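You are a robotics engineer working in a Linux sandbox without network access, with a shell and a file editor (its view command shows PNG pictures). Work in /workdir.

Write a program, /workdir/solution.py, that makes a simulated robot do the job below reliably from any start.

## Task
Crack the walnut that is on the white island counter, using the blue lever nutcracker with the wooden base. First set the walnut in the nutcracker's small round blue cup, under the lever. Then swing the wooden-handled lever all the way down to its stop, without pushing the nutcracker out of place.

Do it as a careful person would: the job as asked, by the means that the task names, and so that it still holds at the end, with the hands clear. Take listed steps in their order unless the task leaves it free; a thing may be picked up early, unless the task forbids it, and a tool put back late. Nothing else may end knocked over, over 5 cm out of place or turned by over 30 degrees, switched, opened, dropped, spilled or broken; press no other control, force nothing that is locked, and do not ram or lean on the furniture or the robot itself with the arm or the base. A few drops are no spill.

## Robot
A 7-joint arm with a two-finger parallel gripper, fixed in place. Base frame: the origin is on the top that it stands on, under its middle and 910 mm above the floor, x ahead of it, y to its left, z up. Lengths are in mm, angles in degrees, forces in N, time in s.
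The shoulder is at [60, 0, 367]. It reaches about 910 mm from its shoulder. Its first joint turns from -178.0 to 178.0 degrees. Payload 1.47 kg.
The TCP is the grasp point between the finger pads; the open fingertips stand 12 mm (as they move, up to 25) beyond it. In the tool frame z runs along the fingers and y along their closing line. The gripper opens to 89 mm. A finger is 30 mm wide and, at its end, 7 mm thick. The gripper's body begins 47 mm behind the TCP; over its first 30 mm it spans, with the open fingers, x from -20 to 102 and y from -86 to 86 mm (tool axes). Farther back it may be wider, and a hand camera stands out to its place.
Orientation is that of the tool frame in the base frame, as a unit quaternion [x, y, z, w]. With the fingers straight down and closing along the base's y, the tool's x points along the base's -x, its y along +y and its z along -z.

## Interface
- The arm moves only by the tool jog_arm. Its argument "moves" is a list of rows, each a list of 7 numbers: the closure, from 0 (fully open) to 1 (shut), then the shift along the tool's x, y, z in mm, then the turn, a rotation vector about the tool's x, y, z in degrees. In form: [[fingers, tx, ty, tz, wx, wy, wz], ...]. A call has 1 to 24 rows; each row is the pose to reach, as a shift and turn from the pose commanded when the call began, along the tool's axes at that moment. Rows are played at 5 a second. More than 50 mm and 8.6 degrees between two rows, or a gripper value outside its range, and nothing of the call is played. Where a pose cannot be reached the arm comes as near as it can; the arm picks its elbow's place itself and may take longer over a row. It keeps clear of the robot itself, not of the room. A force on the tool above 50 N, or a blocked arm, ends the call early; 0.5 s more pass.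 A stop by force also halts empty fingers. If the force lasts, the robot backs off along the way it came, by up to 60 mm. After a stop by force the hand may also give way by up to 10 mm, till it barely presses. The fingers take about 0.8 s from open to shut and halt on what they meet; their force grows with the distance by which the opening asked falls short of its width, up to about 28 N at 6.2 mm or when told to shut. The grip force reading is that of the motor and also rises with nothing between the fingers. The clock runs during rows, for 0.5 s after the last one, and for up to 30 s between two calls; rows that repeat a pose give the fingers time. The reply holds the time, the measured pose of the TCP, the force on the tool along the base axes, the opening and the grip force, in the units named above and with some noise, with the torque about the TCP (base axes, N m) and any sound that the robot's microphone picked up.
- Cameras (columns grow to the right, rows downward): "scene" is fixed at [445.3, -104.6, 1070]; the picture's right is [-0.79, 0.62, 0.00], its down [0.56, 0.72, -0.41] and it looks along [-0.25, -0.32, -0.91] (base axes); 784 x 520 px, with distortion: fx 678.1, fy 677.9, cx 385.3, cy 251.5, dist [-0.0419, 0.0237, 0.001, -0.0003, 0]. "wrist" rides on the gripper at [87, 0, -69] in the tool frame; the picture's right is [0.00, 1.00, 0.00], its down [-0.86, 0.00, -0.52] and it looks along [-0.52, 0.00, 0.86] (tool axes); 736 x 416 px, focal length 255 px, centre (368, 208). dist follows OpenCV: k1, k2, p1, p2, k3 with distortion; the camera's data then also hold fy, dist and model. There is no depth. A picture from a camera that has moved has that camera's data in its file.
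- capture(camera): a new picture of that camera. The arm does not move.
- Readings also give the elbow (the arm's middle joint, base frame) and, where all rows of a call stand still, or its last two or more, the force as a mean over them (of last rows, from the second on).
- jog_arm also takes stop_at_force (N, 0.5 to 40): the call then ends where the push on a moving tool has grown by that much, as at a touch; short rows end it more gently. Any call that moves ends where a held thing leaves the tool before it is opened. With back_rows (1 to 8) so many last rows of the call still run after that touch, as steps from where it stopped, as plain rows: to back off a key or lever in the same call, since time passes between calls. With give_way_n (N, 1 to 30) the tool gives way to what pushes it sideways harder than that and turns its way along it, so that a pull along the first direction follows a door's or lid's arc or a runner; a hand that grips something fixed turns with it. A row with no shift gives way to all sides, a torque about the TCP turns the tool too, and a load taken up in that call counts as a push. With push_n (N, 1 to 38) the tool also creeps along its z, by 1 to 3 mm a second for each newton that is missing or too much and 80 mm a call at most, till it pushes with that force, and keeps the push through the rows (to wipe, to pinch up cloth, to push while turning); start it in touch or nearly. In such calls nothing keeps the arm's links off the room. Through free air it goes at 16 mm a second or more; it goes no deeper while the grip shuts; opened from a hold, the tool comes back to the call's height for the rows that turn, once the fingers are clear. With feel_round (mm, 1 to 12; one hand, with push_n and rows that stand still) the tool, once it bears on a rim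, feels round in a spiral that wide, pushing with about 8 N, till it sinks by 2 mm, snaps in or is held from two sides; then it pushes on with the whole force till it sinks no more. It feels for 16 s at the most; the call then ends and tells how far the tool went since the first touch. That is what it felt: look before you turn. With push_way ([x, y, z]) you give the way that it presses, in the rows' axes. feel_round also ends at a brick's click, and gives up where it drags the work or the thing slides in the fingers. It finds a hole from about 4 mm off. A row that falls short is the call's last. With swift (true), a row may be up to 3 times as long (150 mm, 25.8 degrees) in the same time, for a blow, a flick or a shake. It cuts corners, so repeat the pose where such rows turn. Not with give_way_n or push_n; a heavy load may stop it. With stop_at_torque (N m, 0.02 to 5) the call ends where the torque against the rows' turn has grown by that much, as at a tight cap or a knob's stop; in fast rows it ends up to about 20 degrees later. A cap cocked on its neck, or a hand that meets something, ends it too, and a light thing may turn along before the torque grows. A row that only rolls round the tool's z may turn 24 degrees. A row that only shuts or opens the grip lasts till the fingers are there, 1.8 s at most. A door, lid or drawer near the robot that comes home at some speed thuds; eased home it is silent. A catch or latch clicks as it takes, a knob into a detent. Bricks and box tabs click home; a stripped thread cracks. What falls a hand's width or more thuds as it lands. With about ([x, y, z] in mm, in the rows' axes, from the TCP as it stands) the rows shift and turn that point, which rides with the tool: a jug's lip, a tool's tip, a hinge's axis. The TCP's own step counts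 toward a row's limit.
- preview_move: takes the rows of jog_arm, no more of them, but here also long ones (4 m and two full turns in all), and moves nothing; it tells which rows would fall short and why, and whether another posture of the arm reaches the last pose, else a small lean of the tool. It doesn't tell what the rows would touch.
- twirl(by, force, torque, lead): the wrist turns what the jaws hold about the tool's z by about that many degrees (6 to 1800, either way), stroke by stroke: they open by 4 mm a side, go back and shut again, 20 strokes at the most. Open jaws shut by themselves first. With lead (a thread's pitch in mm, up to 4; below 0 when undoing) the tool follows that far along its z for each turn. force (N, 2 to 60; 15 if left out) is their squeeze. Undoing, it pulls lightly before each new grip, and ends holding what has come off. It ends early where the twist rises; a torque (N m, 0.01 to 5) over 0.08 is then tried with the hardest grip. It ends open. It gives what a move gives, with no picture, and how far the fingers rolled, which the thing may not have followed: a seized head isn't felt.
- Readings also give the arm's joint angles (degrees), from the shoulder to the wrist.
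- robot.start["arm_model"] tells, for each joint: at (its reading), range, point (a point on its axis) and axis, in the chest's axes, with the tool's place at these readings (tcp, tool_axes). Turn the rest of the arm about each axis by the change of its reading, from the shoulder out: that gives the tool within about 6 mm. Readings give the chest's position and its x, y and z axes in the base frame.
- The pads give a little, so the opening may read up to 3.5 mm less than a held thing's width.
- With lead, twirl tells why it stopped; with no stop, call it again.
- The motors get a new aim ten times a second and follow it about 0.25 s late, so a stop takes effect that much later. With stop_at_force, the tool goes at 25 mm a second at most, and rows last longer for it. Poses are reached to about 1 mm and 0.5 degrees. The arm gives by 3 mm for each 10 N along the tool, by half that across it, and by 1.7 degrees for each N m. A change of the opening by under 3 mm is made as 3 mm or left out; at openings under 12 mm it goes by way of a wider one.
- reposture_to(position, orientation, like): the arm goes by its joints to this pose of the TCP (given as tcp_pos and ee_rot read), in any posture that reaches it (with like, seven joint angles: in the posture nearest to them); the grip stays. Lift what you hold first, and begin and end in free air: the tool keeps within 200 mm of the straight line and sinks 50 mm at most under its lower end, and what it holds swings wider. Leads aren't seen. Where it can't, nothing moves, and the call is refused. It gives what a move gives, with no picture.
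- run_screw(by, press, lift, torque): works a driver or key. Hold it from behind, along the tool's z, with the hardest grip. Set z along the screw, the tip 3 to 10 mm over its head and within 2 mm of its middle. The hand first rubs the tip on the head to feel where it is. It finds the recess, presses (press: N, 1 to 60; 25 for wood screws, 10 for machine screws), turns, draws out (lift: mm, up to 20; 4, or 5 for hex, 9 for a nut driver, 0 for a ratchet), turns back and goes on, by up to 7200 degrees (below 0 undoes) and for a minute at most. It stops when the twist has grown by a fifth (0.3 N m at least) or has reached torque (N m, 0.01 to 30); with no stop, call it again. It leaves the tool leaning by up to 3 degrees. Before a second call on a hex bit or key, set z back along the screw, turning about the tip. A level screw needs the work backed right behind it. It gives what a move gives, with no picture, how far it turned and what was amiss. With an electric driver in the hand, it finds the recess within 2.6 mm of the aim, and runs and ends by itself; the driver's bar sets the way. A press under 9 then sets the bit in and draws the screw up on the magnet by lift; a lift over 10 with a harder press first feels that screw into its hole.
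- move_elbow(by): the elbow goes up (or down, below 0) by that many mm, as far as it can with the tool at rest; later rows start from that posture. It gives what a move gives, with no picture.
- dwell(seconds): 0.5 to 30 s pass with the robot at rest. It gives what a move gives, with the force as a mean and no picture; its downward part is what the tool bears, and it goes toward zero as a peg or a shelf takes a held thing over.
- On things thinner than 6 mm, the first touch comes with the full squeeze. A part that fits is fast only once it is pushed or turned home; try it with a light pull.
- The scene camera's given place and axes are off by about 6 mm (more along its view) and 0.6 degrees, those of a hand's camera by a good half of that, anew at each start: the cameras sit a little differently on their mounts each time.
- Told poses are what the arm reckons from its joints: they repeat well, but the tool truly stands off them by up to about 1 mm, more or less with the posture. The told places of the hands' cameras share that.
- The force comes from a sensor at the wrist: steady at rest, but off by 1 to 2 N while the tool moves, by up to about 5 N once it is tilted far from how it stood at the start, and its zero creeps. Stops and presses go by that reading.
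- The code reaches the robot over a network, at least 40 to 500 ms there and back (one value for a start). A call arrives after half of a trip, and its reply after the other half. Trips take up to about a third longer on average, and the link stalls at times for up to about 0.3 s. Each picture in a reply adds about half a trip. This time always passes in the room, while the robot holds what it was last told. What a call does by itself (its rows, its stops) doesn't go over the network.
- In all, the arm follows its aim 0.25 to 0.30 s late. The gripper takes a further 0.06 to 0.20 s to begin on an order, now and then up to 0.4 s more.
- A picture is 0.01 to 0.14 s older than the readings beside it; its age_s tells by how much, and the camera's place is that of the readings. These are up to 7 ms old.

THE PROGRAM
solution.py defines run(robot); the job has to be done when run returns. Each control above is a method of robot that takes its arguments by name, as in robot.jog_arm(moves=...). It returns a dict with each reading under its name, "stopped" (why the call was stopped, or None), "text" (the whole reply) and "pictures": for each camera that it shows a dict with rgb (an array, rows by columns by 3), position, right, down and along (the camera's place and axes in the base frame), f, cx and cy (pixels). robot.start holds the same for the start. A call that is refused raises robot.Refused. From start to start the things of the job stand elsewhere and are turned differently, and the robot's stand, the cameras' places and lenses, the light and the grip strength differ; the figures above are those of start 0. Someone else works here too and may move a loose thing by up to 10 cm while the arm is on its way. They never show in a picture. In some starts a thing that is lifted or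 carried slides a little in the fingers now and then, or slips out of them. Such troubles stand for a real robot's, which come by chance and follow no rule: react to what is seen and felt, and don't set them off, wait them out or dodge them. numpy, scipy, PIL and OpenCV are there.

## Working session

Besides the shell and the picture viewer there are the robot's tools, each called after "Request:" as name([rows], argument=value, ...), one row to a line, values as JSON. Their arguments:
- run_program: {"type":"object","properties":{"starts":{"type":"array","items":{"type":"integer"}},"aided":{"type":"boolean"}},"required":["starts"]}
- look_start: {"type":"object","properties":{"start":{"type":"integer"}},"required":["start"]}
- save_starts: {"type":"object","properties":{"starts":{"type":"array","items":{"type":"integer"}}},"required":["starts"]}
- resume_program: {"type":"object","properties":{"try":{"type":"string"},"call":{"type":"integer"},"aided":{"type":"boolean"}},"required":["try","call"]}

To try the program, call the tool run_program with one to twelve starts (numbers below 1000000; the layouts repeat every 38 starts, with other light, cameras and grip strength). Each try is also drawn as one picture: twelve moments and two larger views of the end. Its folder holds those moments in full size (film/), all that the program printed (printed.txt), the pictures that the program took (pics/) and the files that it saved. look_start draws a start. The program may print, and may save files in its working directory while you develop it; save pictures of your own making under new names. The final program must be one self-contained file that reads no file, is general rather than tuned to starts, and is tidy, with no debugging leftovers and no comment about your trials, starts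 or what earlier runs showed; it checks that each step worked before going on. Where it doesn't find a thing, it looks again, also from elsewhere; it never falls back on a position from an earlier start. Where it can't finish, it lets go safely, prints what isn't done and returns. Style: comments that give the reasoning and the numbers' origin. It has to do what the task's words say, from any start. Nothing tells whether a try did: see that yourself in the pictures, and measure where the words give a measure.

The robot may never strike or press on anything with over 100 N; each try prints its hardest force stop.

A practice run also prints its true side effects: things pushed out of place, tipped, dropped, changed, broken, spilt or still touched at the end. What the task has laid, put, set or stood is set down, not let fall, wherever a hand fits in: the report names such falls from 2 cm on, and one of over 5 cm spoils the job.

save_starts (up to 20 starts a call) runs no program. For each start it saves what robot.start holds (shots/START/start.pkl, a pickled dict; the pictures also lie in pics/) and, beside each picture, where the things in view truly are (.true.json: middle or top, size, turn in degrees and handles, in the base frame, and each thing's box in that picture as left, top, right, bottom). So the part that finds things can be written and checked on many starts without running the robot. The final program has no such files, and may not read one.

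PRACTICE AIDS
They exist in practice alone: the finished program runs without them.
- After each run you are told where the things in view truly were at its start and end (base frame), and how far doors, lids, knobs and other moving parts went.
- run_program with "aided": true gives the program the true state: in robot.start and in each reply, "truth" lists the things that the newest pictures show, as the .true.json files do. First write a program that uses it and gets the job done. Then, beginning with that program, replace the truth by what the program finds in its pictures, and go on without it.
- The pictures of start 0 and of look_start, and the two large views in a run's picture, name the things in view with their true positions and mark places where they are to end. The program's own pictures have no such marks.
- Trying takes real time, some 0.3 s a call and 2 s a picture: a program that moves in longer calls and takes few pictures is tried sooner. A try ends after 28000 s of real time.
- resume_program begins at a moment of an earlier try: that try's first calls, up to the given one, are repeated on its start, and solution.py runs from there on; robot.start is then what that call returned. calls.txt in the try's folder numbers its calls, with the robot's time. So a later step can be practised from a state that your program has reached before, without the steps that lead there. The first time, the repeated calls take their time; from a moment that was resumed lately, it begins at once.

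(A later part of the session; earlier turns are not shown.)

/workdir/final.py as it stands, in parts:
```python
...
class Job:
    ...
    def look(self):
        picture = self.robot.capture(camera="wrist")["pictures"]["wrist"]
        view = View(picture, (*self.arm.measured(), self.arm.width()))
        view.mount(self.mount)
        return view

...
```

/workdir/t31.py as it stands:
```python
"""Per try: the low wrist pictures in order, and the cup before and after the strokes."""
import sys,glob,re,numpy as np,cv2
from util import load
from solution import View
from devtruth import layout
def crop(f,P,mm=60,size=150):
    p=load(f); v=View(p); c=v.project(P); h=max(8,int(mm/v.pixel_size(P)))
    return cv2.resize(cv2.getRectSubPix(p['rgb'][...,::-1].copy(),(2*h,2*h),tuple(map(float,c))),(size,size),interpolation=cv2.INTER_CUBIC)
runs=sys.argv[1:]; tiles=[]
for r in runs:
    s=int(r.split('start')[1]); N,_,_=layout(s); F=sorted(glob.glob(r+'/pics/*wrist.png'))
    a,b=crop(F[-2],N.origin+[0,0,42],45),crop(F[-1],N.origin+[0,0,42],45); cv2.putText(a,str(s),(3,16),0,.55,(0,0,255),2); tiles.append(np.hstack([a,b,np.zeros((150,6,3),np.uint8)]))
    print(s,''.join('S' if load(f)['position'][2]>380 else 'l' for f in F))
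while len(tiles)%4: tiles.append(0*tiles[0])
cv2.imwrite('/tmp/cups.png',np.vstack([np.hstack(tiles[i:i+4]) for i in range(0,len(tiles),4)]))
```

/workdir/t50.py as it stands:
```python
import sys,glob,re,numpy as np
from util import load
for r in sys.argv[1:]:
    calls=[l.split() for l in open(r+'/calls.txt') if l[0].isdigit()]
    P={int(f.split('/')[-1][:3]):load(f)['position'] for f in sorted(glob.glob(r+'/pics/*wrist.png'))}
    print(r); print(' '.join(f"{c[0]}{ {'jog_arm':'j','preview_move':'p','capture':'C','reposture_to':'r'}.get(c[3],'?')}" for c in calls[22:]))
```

View /tmp/cups.png

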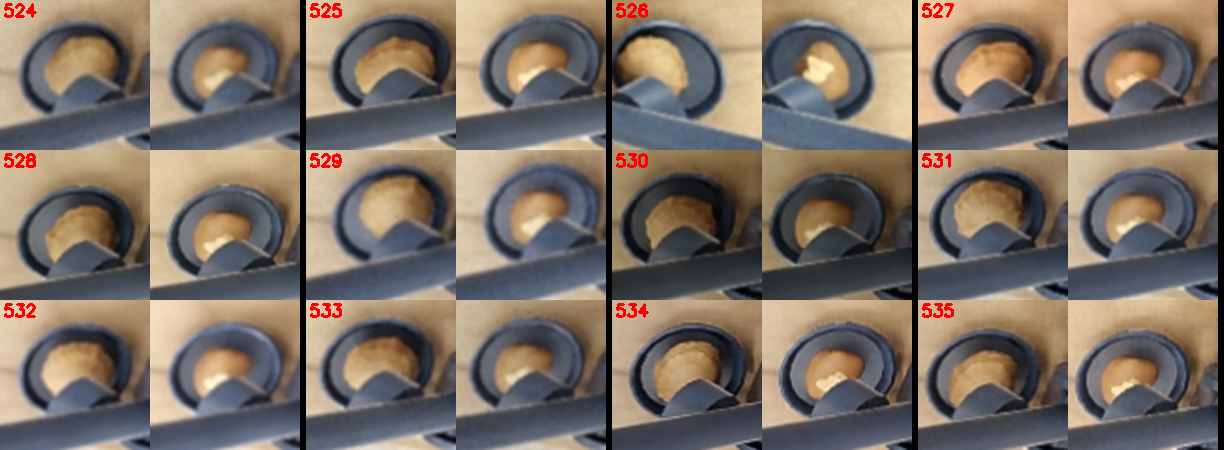

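View /tmp/look.png

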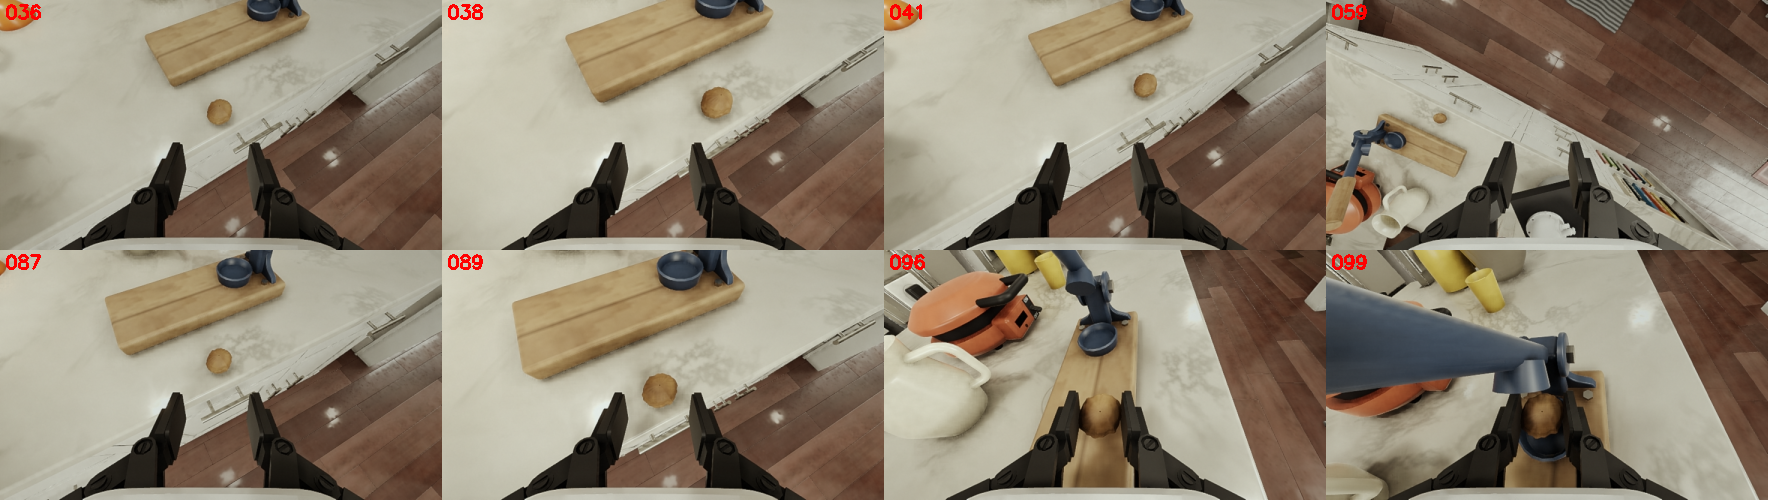

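Request:
run_program(starts=[7001,18244,93017,140562,255903,371188,402771,518430,666213,730959,845306,987654])

```text
start 7001: the program ran to its end; ended at 149 s after 76 calls; force stops 0; side effects: none; picture: runs/060_start7001/film.png
truly, at the start (base frame, mm): walnut middle [240.0, -293.0, 15.0], turned -163.0 degrees; nutcracker anvil top [481.0, -438.0, 32.0], turned -135.0 degrees; nutcracker lever middle [442.0, -399.0, 204.0], turned to -0.0 degrees (shut 0.0, open 55.0)
truly, at the end (base frame, mm): nutcracker anvil top [481.0, -438.0, 32.0], turned -135.0 degrees; nutcracker lever middle [442.0, -399.0, 204.0], turned to -0.0 degrees (shut 0.0, open 55.0); nutcracker middle [433.0, -391.0, 51.0], turned -135.0 degrees; batter jug middle [554.0, -224.0, 63.0], turned -105.0 degrees
truly, parts that move: nutcracker lever turns from 0 (shut) to 55 (open) degrees: -0 at the start, -0 to 55 on the way, -0 at the end; citrus press lever turns from 0 (shut) to 55 (open) degrees: -0 at the start, -0 to -0 on the way, -0 at the end; napkin drawer slides from 0 (shut) to 316 (open) mm: 0 at the start, 0 to 0 on the way, 0 at the end; cookie mold drawer slides from 0 (shut) to 316 (open) mm: 0 at the start, 0 to 0 on the way, 0 at the end; waffle iron switch turns from 0 (shut) to 44 (open) degrees: -0 at the start, -0 to -0 on the way, -0 at the end; waffle iron lid turns from 0 (shut) to 102 (open) degrees: -0 at the start, -0 to -0 on the way, -0 at the end
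The walnut is cracked: the lever has been down to its stop.

start 18244: the program ran to its end; ended at 156 s after 76 calls; force stops 0; side effects: none; picture: runs/060_start18244/film.png
truly, at the start (base frame, mm): walnut middle [77.0, -159.0, 15.0], turned -134.0 degrees; nutcracker anvil top [30.0, -600.0, 32.0], turned 180.0 degrees; nutcracker lever middle [30.0, -544.0, 204.0], turned to -0.0 degrees (shut 0.0, open 55.0)
truly, at the end (base frame, mm): nutcracker anvil top [30.0, -600.0, 32.0], turned 180.0 degrees; nutcracker lever middle [30.0, -544.0, 204.0], turned to -0.0 degrees (shut 0.0, open 55.0); nutcracker middle [30.0, -533.0, 51.0], turned 180.0 degrees; batter jug middle [233.0, -500.0, 63.0], turned -150.0 degrees
truly, parts that move: nutcracker lever turns from 0 (shut) to 55 (open) degrees: -0 at the start, -0 to 55 on the way, -0 at the end; citrus press lever turns from 0 (shut) to 55 (open) degrees: -0 at the start, -0 to -0 on the way, -0 at the end; cookie mold drawer slides from 0 (shut) to 316 (open) mm: 0 at the start, 0 to 0 on the way, 0 at the end; napkin drawer slides from 0 (shut) to 316 (open) mm: 0 at the start, 0 to 0 on the way, 0 at the end; waffle iron switch turns from 0 (shut) to 44 (open) degrees: -0 at the start, -0 to -0 on the way, -0 at the end; waffle iron lid turns from 0 (shut) to 102 (open) degrees: -0 at the start, -0 to -0 on the way, -0 at the end
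The walnut is cracked: the lever has been down to its stop.

start 93017: the program ran to its end; ended at 196 s after 84 calls; force stops 0; side effects: none; picture: runs/060_start93017/film.png
truly, at the start (base frame, mm): walnut middle [286.0, -148.0, 15.0], turned -122.0 degrees; nutcracker anvil top [446.0, -403.0, 32.0], turned -135.0 degrees; nutcracker lever middle [406.0, -364.0, 204.0], turned to -0.0 degrees (shut 0.0, open 55.0); batter jug middle [518.0, -188.0, 63.0], turned -105.0 degrees; small tumbler middle [233.0, 50.0, 45.0], turned -45.0 degrees
truly, at the end (base frame, mm): nutcracker lever middle [406.0, -364.0, 204.0], turned to -0.0 degrees (shut 0.0, open 55.0); nutcracker middle [398.0, -355.0, 51.0], turned -135.0 degrees; batter jug middle [518.0, -188.0, 63.0], turned -105.0 degrees
truly, parts that move: nutcracker lever turns from 0 (shut) to 55 (open) degrees: -0 at the start, -0 to 55 on the way, -0 at the end; waffle iron lid turns from 0 (shut) to 102 (open) degrees: -0 at the start, -0 to -0 on the way, -0 at the end; citrus press lever turns from 0 (shut) to 55 (open) degrees: -0 at the start, -0 to -0 on the way, -0 at the end; napkin drawer slides from 0 (shut) to 316 (open) mm: 0 at the start, 0 to 0 on the way, 0 at the end; cookie mold drawer slides from 0 (shut) to 316 (open) mm: 0 at the start, 0 to 0 on the way, 0 at the end; waffle iron switch turns from 0 (shut) to 44 (open) degrees: -0 at the start, -0 to -0 on the way, -0 at the end
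The walnut is cracked: the lever has been down to its stop.

start 140562: the program ran to its end; ended at 158 s after 76 calls; force stops 0; side effects: none; picture: runs/060_start140562/film.png
truly, at the start (base frame, mm): walnut middle [141.0, -199.0, 15.0], turned -3.0 degrees; nutcracker anvil top [445.0, -403.0, 32.0], turned -135.0 degrees; nutcracker lever middle [406.0, -364.0, 204.0], turned to -0.0 degrees (shut 0.0, open 55.0)
truly, at the end (base frame, mm): nutcracker anvil top [445.0, -403.0, 32.0], turned -135.0 degrees; nutcracker lever middle [406.0, -364.0, 204.0], turned to -0.0 degrees (shut 0.0, open 55.0); nutcracker middle [398.0, -355.0, 51.0], turned -135.0 degrees; batter jug middle [518.0, -188.0, 63.0], turned -105.0 degrees
truly, parts that move: nutcracker lever turns from 0 (shut) to 55 (open) degrees: -0 at the start, -0 to 55 on the way, -0 at the end; waffle iron lid turns from 0 (shut) to 102 (open) degrees: -0 at the start, -0 to -0 on the way, -0 at the end; citrus press lever turns from 0 (shut) to 55 (open) degrees: -0 at the start, -0 to -0 on the way, -0 at the end; cookie mold drawer slides from 0 (shut) to 316 (open) mm: 0 at the start, 0 to 0 on the way, 0 at the end; napkin drawer slides from 0 (shut) to 316 (open) mm: 0 at the start, 0 to 0 on the way, 0 at the end; ramekin drawer slides from 0 (shut) to 316 (open) mm: 0 at the start, 0 to 0 on the way, 0 at the end; waffle iron switch turns from 0 (shut) to 44 (open) degrees: -0 at the start, -0 to -0 on the way, -0 at the end
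The walnut is cracked: the lever has been down to its stop.

start 255903: the program ran to its end; ended at 147 s after 76 calls; force stops 0; side effects: none; picture: runs/060_start255903/film.png
truly, at the start (base frame, mm): walnut middle [228.0, -69.0, 15.0], turned -117.0 degrees; nutcracker anvil top [445.0, -403.0, 32.0], turned -135.0 degrees; nutcracker lever middle [406.0, -364.0, 204.0], turned to -0.0 degrees (shut 0.0, open 55.0); nutcracker middle [398.0, -355.0, 51.0], turned -135.0 degrees
truly, at the end (base frame, mm): nutcracker anvil top [446.0, -403.0, 32.0], turned -135.0 degrees; nutcracker lever middle [406.0, -364.0, 204.0], turned to -0.0 degrees (shut 0.0, open 55.0); nutcracker middle [398.0, -355.0, 51.0], turned -135.0 degrees; batter jug middle [518.0, -188.0, 63.0], turned -105.0 degrees
truly, parts that move: nutcracker lever turns from 0 (shut) to 55 (open) degrees: -0 at the start, -0 to 55 on the way, -0 at the end; waffle iron lid turns from 0 (shut) to 102 (open) degrees: -0 at the start, -0 to -0 on the way, -0 at the end; citrus press lever turns from 0 (shut) to 55 (open) degrees: -0 at the start, -0 to -0 on the way, -0 at the end; napkin drawer slides from 0 (shut) to 316 (open) mm: 0 at the start, 0 to 0 on the way, 0 at the end; cookie mold drawer slides from 0 (shut) to 316 (open) mm: 0 at the start, 0 to 0 on the way, 0 at the end; waffle iron switch turns from 0 (shut) to 44 (open) degrees: -0 at the start, -0 to -0 on the way, -0 at the end
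The walnut is cracked: the lever has been down to its stop.

start 371188: the program ran to its end; ended at 187 s after 84 calls; force stops 0; side effects: none; picture: runs/060_start371188/film.png
truly, at the start (base frame, mm): walnut middle [77.0, -159.0, 15.0], turned -134.0 degrees; nutcracker anvil top [30.0, -600.0, 32.0], turned -180.0 degrees; nutcracker lever middle [30.0, -544.0, 204.0], turned to -0.0 degrees (shut 0.0, open 55.0); canister lid middle [600.0, -300.0, 202.0], turned -90.0 degrees; citrus press lever middle [343.0, 74.0, 339.0], turned to -0.0 degrees (shut 0.0, open 55.0); batter jug middle [233.0, -500.0, 63.0], turned -150.0 degrees
truly, at the end (base frame, mm): nutcracker anvil top [30.0, -600.0, 32.0], turned 180.0 degrees; nutcracker lever middle [30.0, -544.0, 204.0], turned to -0.0 degrees (shut 0.0, open 55.0); nutcracker middle [30.0, -533.0, 51.0], turned 180.0 degrees; batter jug middle [233.0, -500.0, 63.0], turned -150.0 degrees
truly, parts that move: nutcracker lever turns from 0 (shut) to 55 (open) degrees: -0 at the start, -0 to 55 on the way, -0 at the end; citrus press lever turns from 0 (shut) to 55 (open) degrees: -0 at the start, -0 to -0 on the way, -0 at the end; cookie mold drawer slides from 0 (shut) to 316 (open) mm: 0 at the start, 0 to 0 on the way, 0 at the end; napkin drawer slides from 0 (shut) to 316 (open) mm: 0 at the start, 0 to 0 on the way, 0 at the end; ramekin drawer slides from 0 (shut) to 316 (open) mm: 0 at the start, 0 to 0 on the way, 0 at the end; waffle iron switch turns from 0 (shut) to 44 (open) degrees: -0 at the start, -0 to -0 on the way, -0 at the end; waffle iron lid turns from 0 (shut) to 102 (open) degrees: -0 at the start, -0 to -0 on the way, -0 at the end
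The walnut is cracked: the lever has been down to its stop.

start 402771: the program ran to its end; ended at 156 s after 84 calls; force stops 0; side effects: none; picture: runs/060_start402771/film.png
truly, at the start (base frame, mm): walnut middle [240.0, -293.0, 15.0], turned -163.0 degrees; nutcracker anvil top [481.0, -438.0, 32.0], turned -135.0 degrees; nutcracker lever middle [442.0, -399.0, 204.0], turned to -0.0 degrees (shut 0.0, open 55.0)
truly, at the end (base frame, mm): nutcracker anvil top [481.0, -438.0, 32.0], turned -135.0 degrees; nutcracker lever middle [442.0, -399.0, 204.0], turned to -0.0 degrees (shut 0.0, open 55.0); nutcracker middle [433.0, -391.0, 51.0], turned -135.0 degrees; batter jug middle [554.0, -224.0, 63.0], turned -105.0 degrees
truly, parts that move: nutcracker lever turns from 0 (shut) to 55 (open) degrees: -0 at the start, -0 to 55 on the way, -0 at the end; citrus press lever turns from 0 (shut) to 55 (open) degrees: -0 at the start, -0 to -0 on the way, -0 at the end; napkin drawer slides from 0 (shut) to 316 (open) mm: 0 at the start, 0 to 0 on the way, 0 at the end; cookie mold drawer slides from 0 (shut) to 316 (open) mm: 0 at the start, 0 to 0 on the way, 0 at the end; waffle iron switch turns from 0 (shut) to 44 (open) degrees: -0 at the start, -0 to -0 on the way, -0 at the end; waffle iron lid turns from 0 (shut) to 102 (open) degrees: -0 at the start, -0 to -0 on the way, -0 at the end
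The walnut is cracked: the lever has been down to its stop.

start 518430: the program ran to its end; ended at 159 s after 76 calls; force stops 0; side effects: none; picture: runs/060_start518430/film.png
truly, at the start (base frame, mm): walnut middle [61.0, -191.0, 15.0], turned 111.0 degrees; nutcracker anvil top [446.0, -403.0, 32.0], turned -135.0 degrees; nutcracker lever middle [406.0, -364.0, 204.0], turned to -0.0 degrees (shut 0.0, open 55.0)
truly, at the end (base frame, mm): nutcracker anvil top [446.0, -403.0, 32.0], turned -135.0 degrees; nutcracker lever middle [406.0, -364.0, 204.0], turned to -0.0 degrees (shut 0.0, open 55.0); nutcracker middle [398.0, -355.0, 51.0], turned -135.0 degrees; batter jug middle [518.0, -188.0, 63.0], turned -105.0 degrees
truly, parts that move: nutcracker lever turns from 0 (shut) to 55 (open) degrees: -0 at the start, -0 to 55 on the way, -0 at the end; waffle iron lid turns from 0 (shut) to 102 (open) degrees: -0 at the start, -0 to -0 on the way, -0 at the end; citrus press lever turns from 0 (shut) to 55 (open) degrees: -0 at the start, -0 to -0 on the way, -0 at the end; cookie mold drawer slides from 0 (shut) to 316 (open) mm: 0 at the start, 0 to 0 on the way, 0 at the end; napkin drawer slides from 0 (shut) to 316 (open) mm: 0 at the start, 0 to 0 on the way, 0 at the end; ramekin drawer slides from 0 (shut) to 316 (open) mm: 0 at the start, 0 to 0 on the way, 0 at the end; waffle iron switch turns from 0 (shut) to 44 (open) degrees: -0 at the start, -0 to -0 on the way, -0 at the end
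The walnut is cracked: the lever has been down to its stop.

start 666213: the program ran to its end; ended at 157 s after 76 calls; force stops 0; side effects: none; picture: runs/060_start666213/film.png
truly, at the start (base frame, mm): walnut middle [180.0, -193.0, 15.0], turned -1.0 degrees; nutcracker anvil top [481.0, -438.0, 32.0], turned -135.0 degrees; nutcracker lever middle [442.0, -399.0, 204.0], turned to -0.0 degrees (shut 0.0, open 55.0)
truly, at the end (base frame, mm): nutcracker anvil top [481.0, -438.0, 32.0], turned -135.0 degrees; nutcracker lever middle [442.0, -399.0, 204.0], turned to -0.0 degrees (shut 0.0, open 55.0); nutcracker middle [433.0, -391.0, 51.0], turned -135.0 degrees; batter jug middle [554.0, -224.0, 63.0], turned -105.0 degrees
truly, parts that move: nutcracker lever turns from 0 (shut) to 55 (open) degrees: -0 at the start, -0 to 55 on the way, -0 at the end; citrus press lever turns from 0 (shut) to 55 (open) degrees: -0 at the start, -0 to -0 on the way, -0 at the end; cookie mold drawer slides from 0 (shut) to 316 (open) mm: 0 at the start, 0 to 0 on the way, 0 at the end; napkin drawer slides from 0 (shut) to 316 (open) mm: 0 at the start, 0 to 0 on the way, 0 at the end; ramekin drawer slides from 0 (shut) to 316 (open) mm: 0 at the start, 0 to 0 on the way, 0 at the end; waffle iron switch turns from 0 (shut) to 44 (open) degrees: -0 at the start, -0 to -0 on the way, -0 at the end; waffle iron lid turns from 0 (shut) to 102 (open) degrees: -0 at the start, -0 to -0 on the way, -0 at the end
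The walnut is cracked: the lever has been down to its stop.

start 730959: the program ran to its end; ended at 174 s after 76 calls; force stops 0; side effects: none; picture: runs/060_start730959/film.png
truly, at the start (base frame, mm): walnut middle [201.0, -247.0, 15.0], turned -156.0 degrees; nutcracker anvil top [481.0, -438.0, 32.0], turned -135.0 degrees; nutcracker lever middle [442.0, -399.0, 204.0], turned to -0.0 degrees (shut 0.0, open 55.0); batter jug middle [554.0, -224.0, 63.0], turned -105.0 degrees
truly, at the end (base frame, mm): nutcracker anvil top [481.0, -438.0, 32.0], turned -135.0 degrees; nutcracker lever middle [442.0, -399.0, 204.0], turned to -0.0 degrees (shut 0.0, open 55.0); nutcracker middle [433.0, -391.0, 51.0], turned -135.0 degrees; batter jug middle [554.0, -224.0, 63.0], turned -105.0 degrees
truly, parts that move: nutcracker lever turns from 0 (shut) to 55 (open) degrees: -0 at the start, -0 to 55 on the way, -0 at the end; citrus press lever turns from 0 (shut) to 55 (open) degrees: -0 at the start, -0 to -0 on the way, -0 at the end; cookie mold drawer slides from 0 (shut) to 316 (open) mm: 0 at the start, 0 to 0 on the way, 0 at the end; napkin drawer slides from 0 (shut) to 316 (open) mm: 0 at the start, 0 to 0 on the way, 0 at the end; ramekin drawer slides from 0 (shut) to 316 (open) mm: 0 at the start, 0 to 0 on the way, 0 at the end; waffle iron switch turns from 0 (shut) to 44 (open) degrees: -0 at the start, -0 to -0 on the way, -0 at the end; waffle iron lid turns from 0 (shut) to 102 (open) degrees: -0 at the start, -0 to -0 on the way, -0 at the end
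The walnut is cracked: the lever has been down to its stop.

start 845306: the program ran to its end; ended at 164 s after 84 calls; force stops 0; side effects: none; picture: runs/060_start845306/film.png
truly, at the start (base frame, mm): walnut middle [61.0, -191.0, 15.0], turned 111.0 degrees; nutcracker anvil top [446.0, -403.0, 32.0], turned -135.0 degrees; nutcracker lever middle [406.0, -364.0, 204.0], turned to -0.0 degrees (shut 0.0, open 55.0); nutcracker middle [398.0, -355.0, 51.0], turned -135.0 degrees; batter jug middle [518.0, -188.0, 63.0], turned -105.0 degrees
truly, at the end (base frame, mm): nutcracker anvil top [446.0, -403.0, 32.0], turned -135.0 degrees; nutcracker lever middle [406.0, -364.0, 204.0], turned to -0.0 degrees (shut 0.0, open 55.0); nutcracker middle [398.0, -355.0, 51.0], turned -135.0 degrees; batter jug middle [518.0, -188.0, 63.0], turned -105.0 degrees
truly, parts that move: nutcracker lever turns from 0 (shut) to 55 (open) degrees: -0 at the start, -0 to 55 on the way, -0 at the end; waffle iron lid turns from 0 (shut) to 102 (open) degrees: -0 at the start, -0 to -0 on the way, -0 at the end; citrus press lever turns from 0 (shut) to 55 (open) degrees: -0 at the start, -0 to -0 on the way, -0 at the end; cookie mold drawer slides from 0 (shut) to 316 (open) mm: 0 at the start, 0 to 0 on the way, 0 at the end; napkin drawer slides from 0 (shut) to 316 (open) mm: 0 at the start, 0 to 0 on the way, 0 at the end; ramekin drawer slides from 0 (shut) to 316 (open) mm: 0 at the start, 0 to 0 on the way, 0 at the end; waffle iron switch turns from 0 (shut) to 44 (open) degrees: -0 at the start, -0 to -0 on the way, -0 at the end
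The walnut is cracked: the lever has been down to its stop.

start 987654: the program ran to its end; ended at 147 s after 76 calls; force stops 0; side effects: none; picture: runs/060_start987654/film.png
truly, at the start (base frame, mm): walnut middle [61.0, -191.0, 15.0], turned 111.0 degrees; nutcracker anvil top [446.0, -403.0, 32.0], turned -135.0 degrees; nutcracker lever middle [406.0, -364.0, 204.0], turned to -0.0 degrees (shut 0.0, open 55.0)
truly, at the end (base frame, mm): nutcracker anvil top [446.0, -403.0, 32.0], turned -135.0 degrees; nutcracker lever middle [406.0, -364.0, 204.0], turned to -0.0 degrees (shut 0.0, open 55.0); nutcracker middle [398.0, -355.0, 51.0], turned -135.0 degrees; batter jug middle [518.0, -188.0, 63.0], turned -105.0 degrees
truly, parts that move: nutcracker lever turns from 0 (shut) to 55 (open) degrees: -0 at the start, -0 to 55 on the way, -0 at the end; waffle iron lid turns from 0 (shut) to 102 (open) degrees: -0 at the start, -0 to -0 on the way, -0 at the end; citrus press lever turns from 0 (shut) to 55 (open) degrees: -0 at the start, -0 to -0 on the way, -0 at the end; cookie mold drawer slides from 0 (shut) to 316 (open) mm: 0 at the start, 0 to 0 on the way, 0 at the end; napkin drawer slides from 0 (shut) to 316 (open) mm: 0 at the start, 0 to 0 on the way, 0 at the end; ramekin drawer slides from 0 (shut) to 316 (open) mm: 0 at the start, 0 to 0 on the way, 0 at the end; waffle iron switch turns from 0 (shut) to 44 (open) degrees: -0 at the start, -0 to -0 on the way, -0 at the end
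The walnut is cracked: the lever has been down to its stop.
```

```bash
cd /workdir && export OMP_NUM_THREADS=1 && python3 t31.py runs/060_* && python3 t50.py runs/060_start93017 runs/060_start371188 runs/060_start402771 runs/060_start845306 runs/058_start517 runs/058_start520 runs/058_start521 | cut -c1-150; cmp solution.py cand.py && cmp solution.py runs/060_start987654/solution.py && echo same
```

```text
140562 SSSSSSSSSSSlllllll
18244 SSSSSSSSSSSlllllSl
255903 SSSSSSSSSSSlllllll
371188 SSSSSSSSSSSllllllllSS
402771 SSSSSSSSSSSllllllllSS
518430 SSSSSSSSSSSlllllll
666213 SSSSSSSSSSSlllllSS
7001 SSSSSSSSSSSlllllSS
730959 SSSSSSSSSSSlllllSS
845306 SSSSSSSSSSSllllllllll
93017 SSSSSSSSSSSllllllllll
987654 SSSSSSSSSSSlllllll
runs/060_start93017
23r 24j 25j 26p 27j 28j 29C 30j 31C 32j 33C 34j 35p 36j 37C 38j 39C 40j 41j 42j 43p 44j 45C 46j 47j 48C 49j 50j 51j 52j 53j 54j 55C 56j 57p 58j 59j 60
runs/060_start371188
23r 24j 25j 26p 27j 28j 29C 30j 31C 32j 33C 34j 35p 36j 37C 38j 39C 40j 41j 42j 43p 44j 45C 46j 47j 48C 49j 50j 51j 52j 53j 54j 55C 56j 57p 58j 59j 60
runs/060_start402771
23r 24j 25j 26p 27j 28j 29C 30j 31C 32j 33C 34j 35p 36j 37C 38j 39C 40j 41j 42j 43p 44j 45C 46j 47j 48C 49j 50j 51j 52j 53j 54j 55C 56j 57p 58j 59j 60
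runs/060_start845306
23r 24j 25j 26p 27j 28j 29C 30j 31C 32j 33C 34j 35p 36j 37C 38j 39C 40j 41j 42j 43p 44j 45C 46j 47j 48C 49j 50j 51j 52j 53j 54j 55C 56j 57p 58j 59j 60
runs/058_start517
23r 24j 25j 26p 27j 28j 29C 30j 31C 32j 33C 34j 35p 36j 37C 38j 39C 40j 41j 42j 43p 44j 45C 46j 47j 48C 49j 50j 51j 52j 53j 54j 55C 56j 57p 58j 59j 60
runs/058_start520
23r 24j 25j 26p 27j 28j 29C 30j 31C 32j 33C 34j 35p 36j 37C 38j 39C 40j 41j 42j 43p 44j 45C 46j 47j 48C 49j 50j 51j 52j 53j 54j 55C 56j 57p 58j 59j 60
runs/058_start521
23r 24j 25j 26p 27j 28C 29j 30C 31j 32C 33j 34p 35j 36C 37j 38C 39j 40j 41j 42p 43j 44C 45j 46j 47C 48j 49j 50j 51j 52j 53j 54C 55j 56p 57j 58j 59C 60
same
```

View /tmp/cups.png

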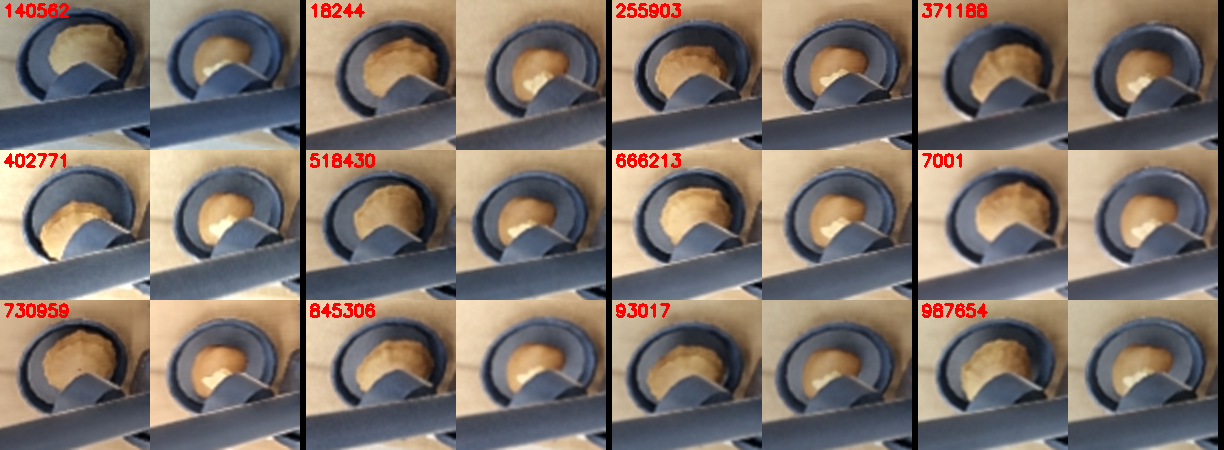

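View /workdir/runs/060_start987654/film.png

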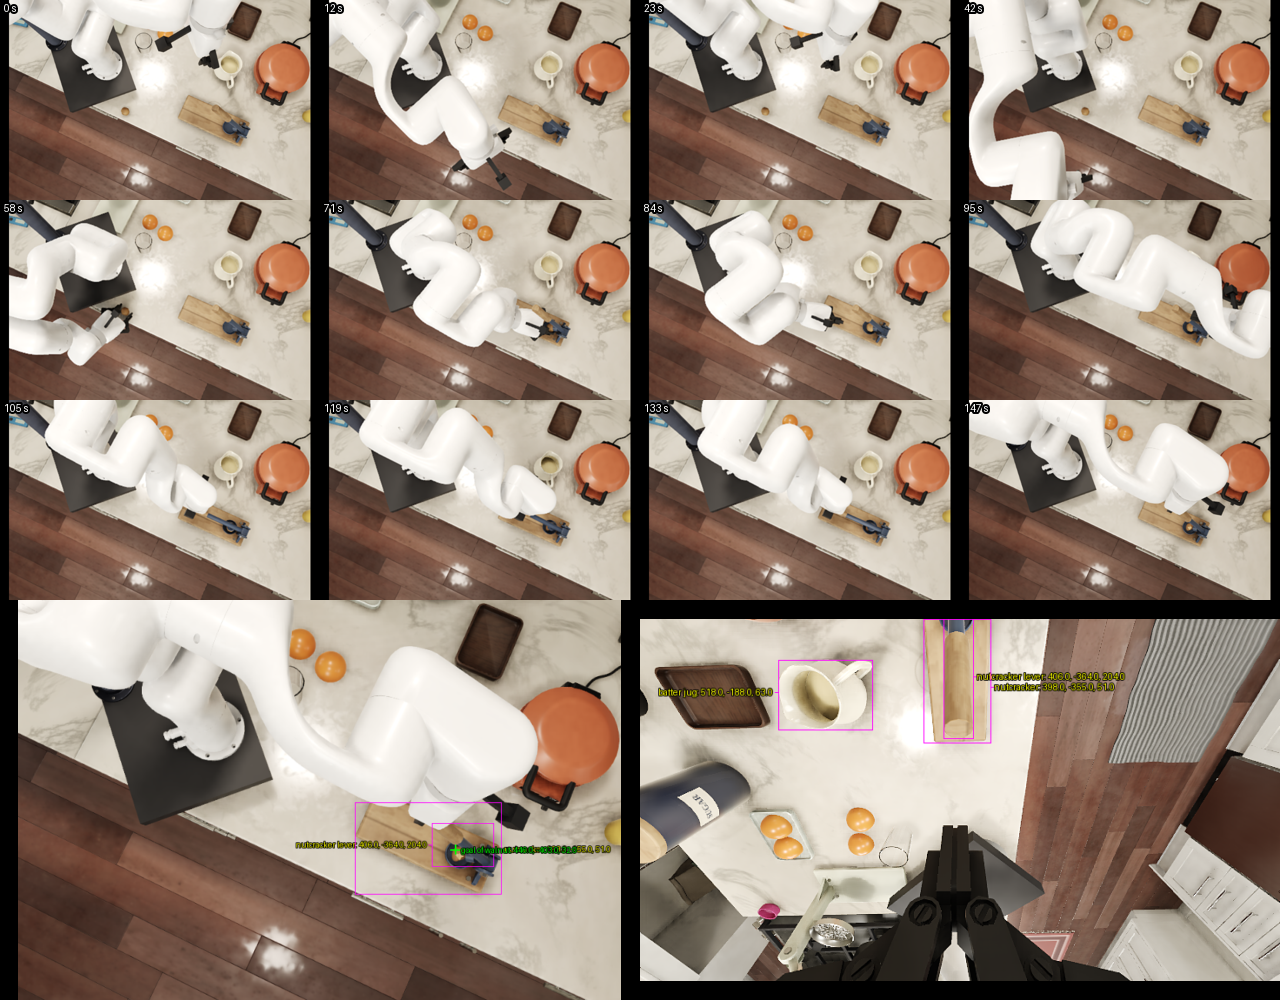

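```bash
cd /workdir && python3 - <<'EOF'
import cv2,glob,numpy as np
runs=['058_start513','058_start517','058_start520','058_start521','060_start93017','060_start371188','060_start402771','060_start845306']
cells=[]
for r in runs:
    fs=sorted(glob.glob('runs/'+r+'/pics/*wrist.png'))
    ims=[]
    for i in (11,13):   # same hand pose: before stepping in, and after backing off
        im=cv2.resize(cv2.imread(fs[i]),None,fx=0.45,fy=0.45,interpolation=cv2.INTER_AREA)
        cv2.putText(im,r[9:]+(' a' if i==11 else ' b'),(5,16),0,0.5,(0,0,255),2); ims.append(im)
    cells.append(np.hstack(ims+[np.zeros((ims[0].shape[0],6,3),np.uint8)]))
cv2.imwrite('/tmp/look.png',np.vstack([np.hstack(cells[i:i+2]) for i in range(0,8,2)]))
EOF
```

```text
(no output)
```

View /tmp/look.png

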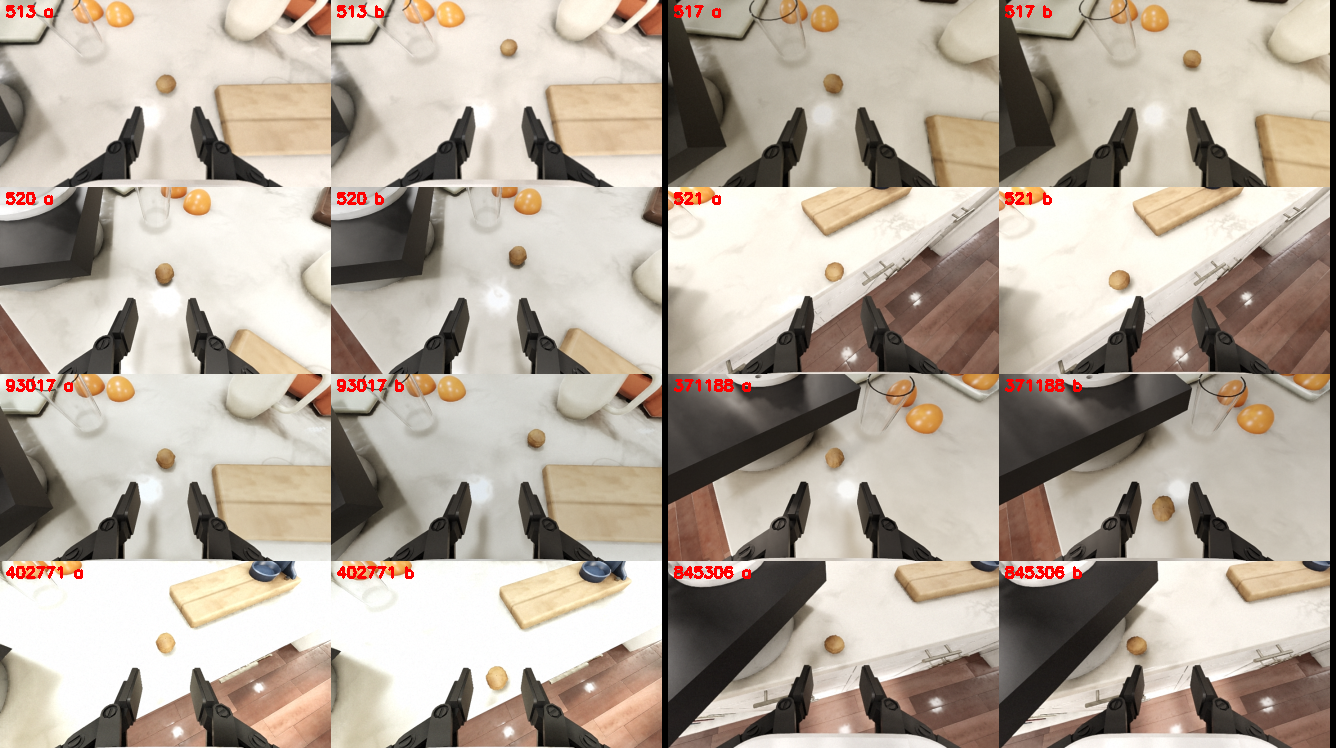

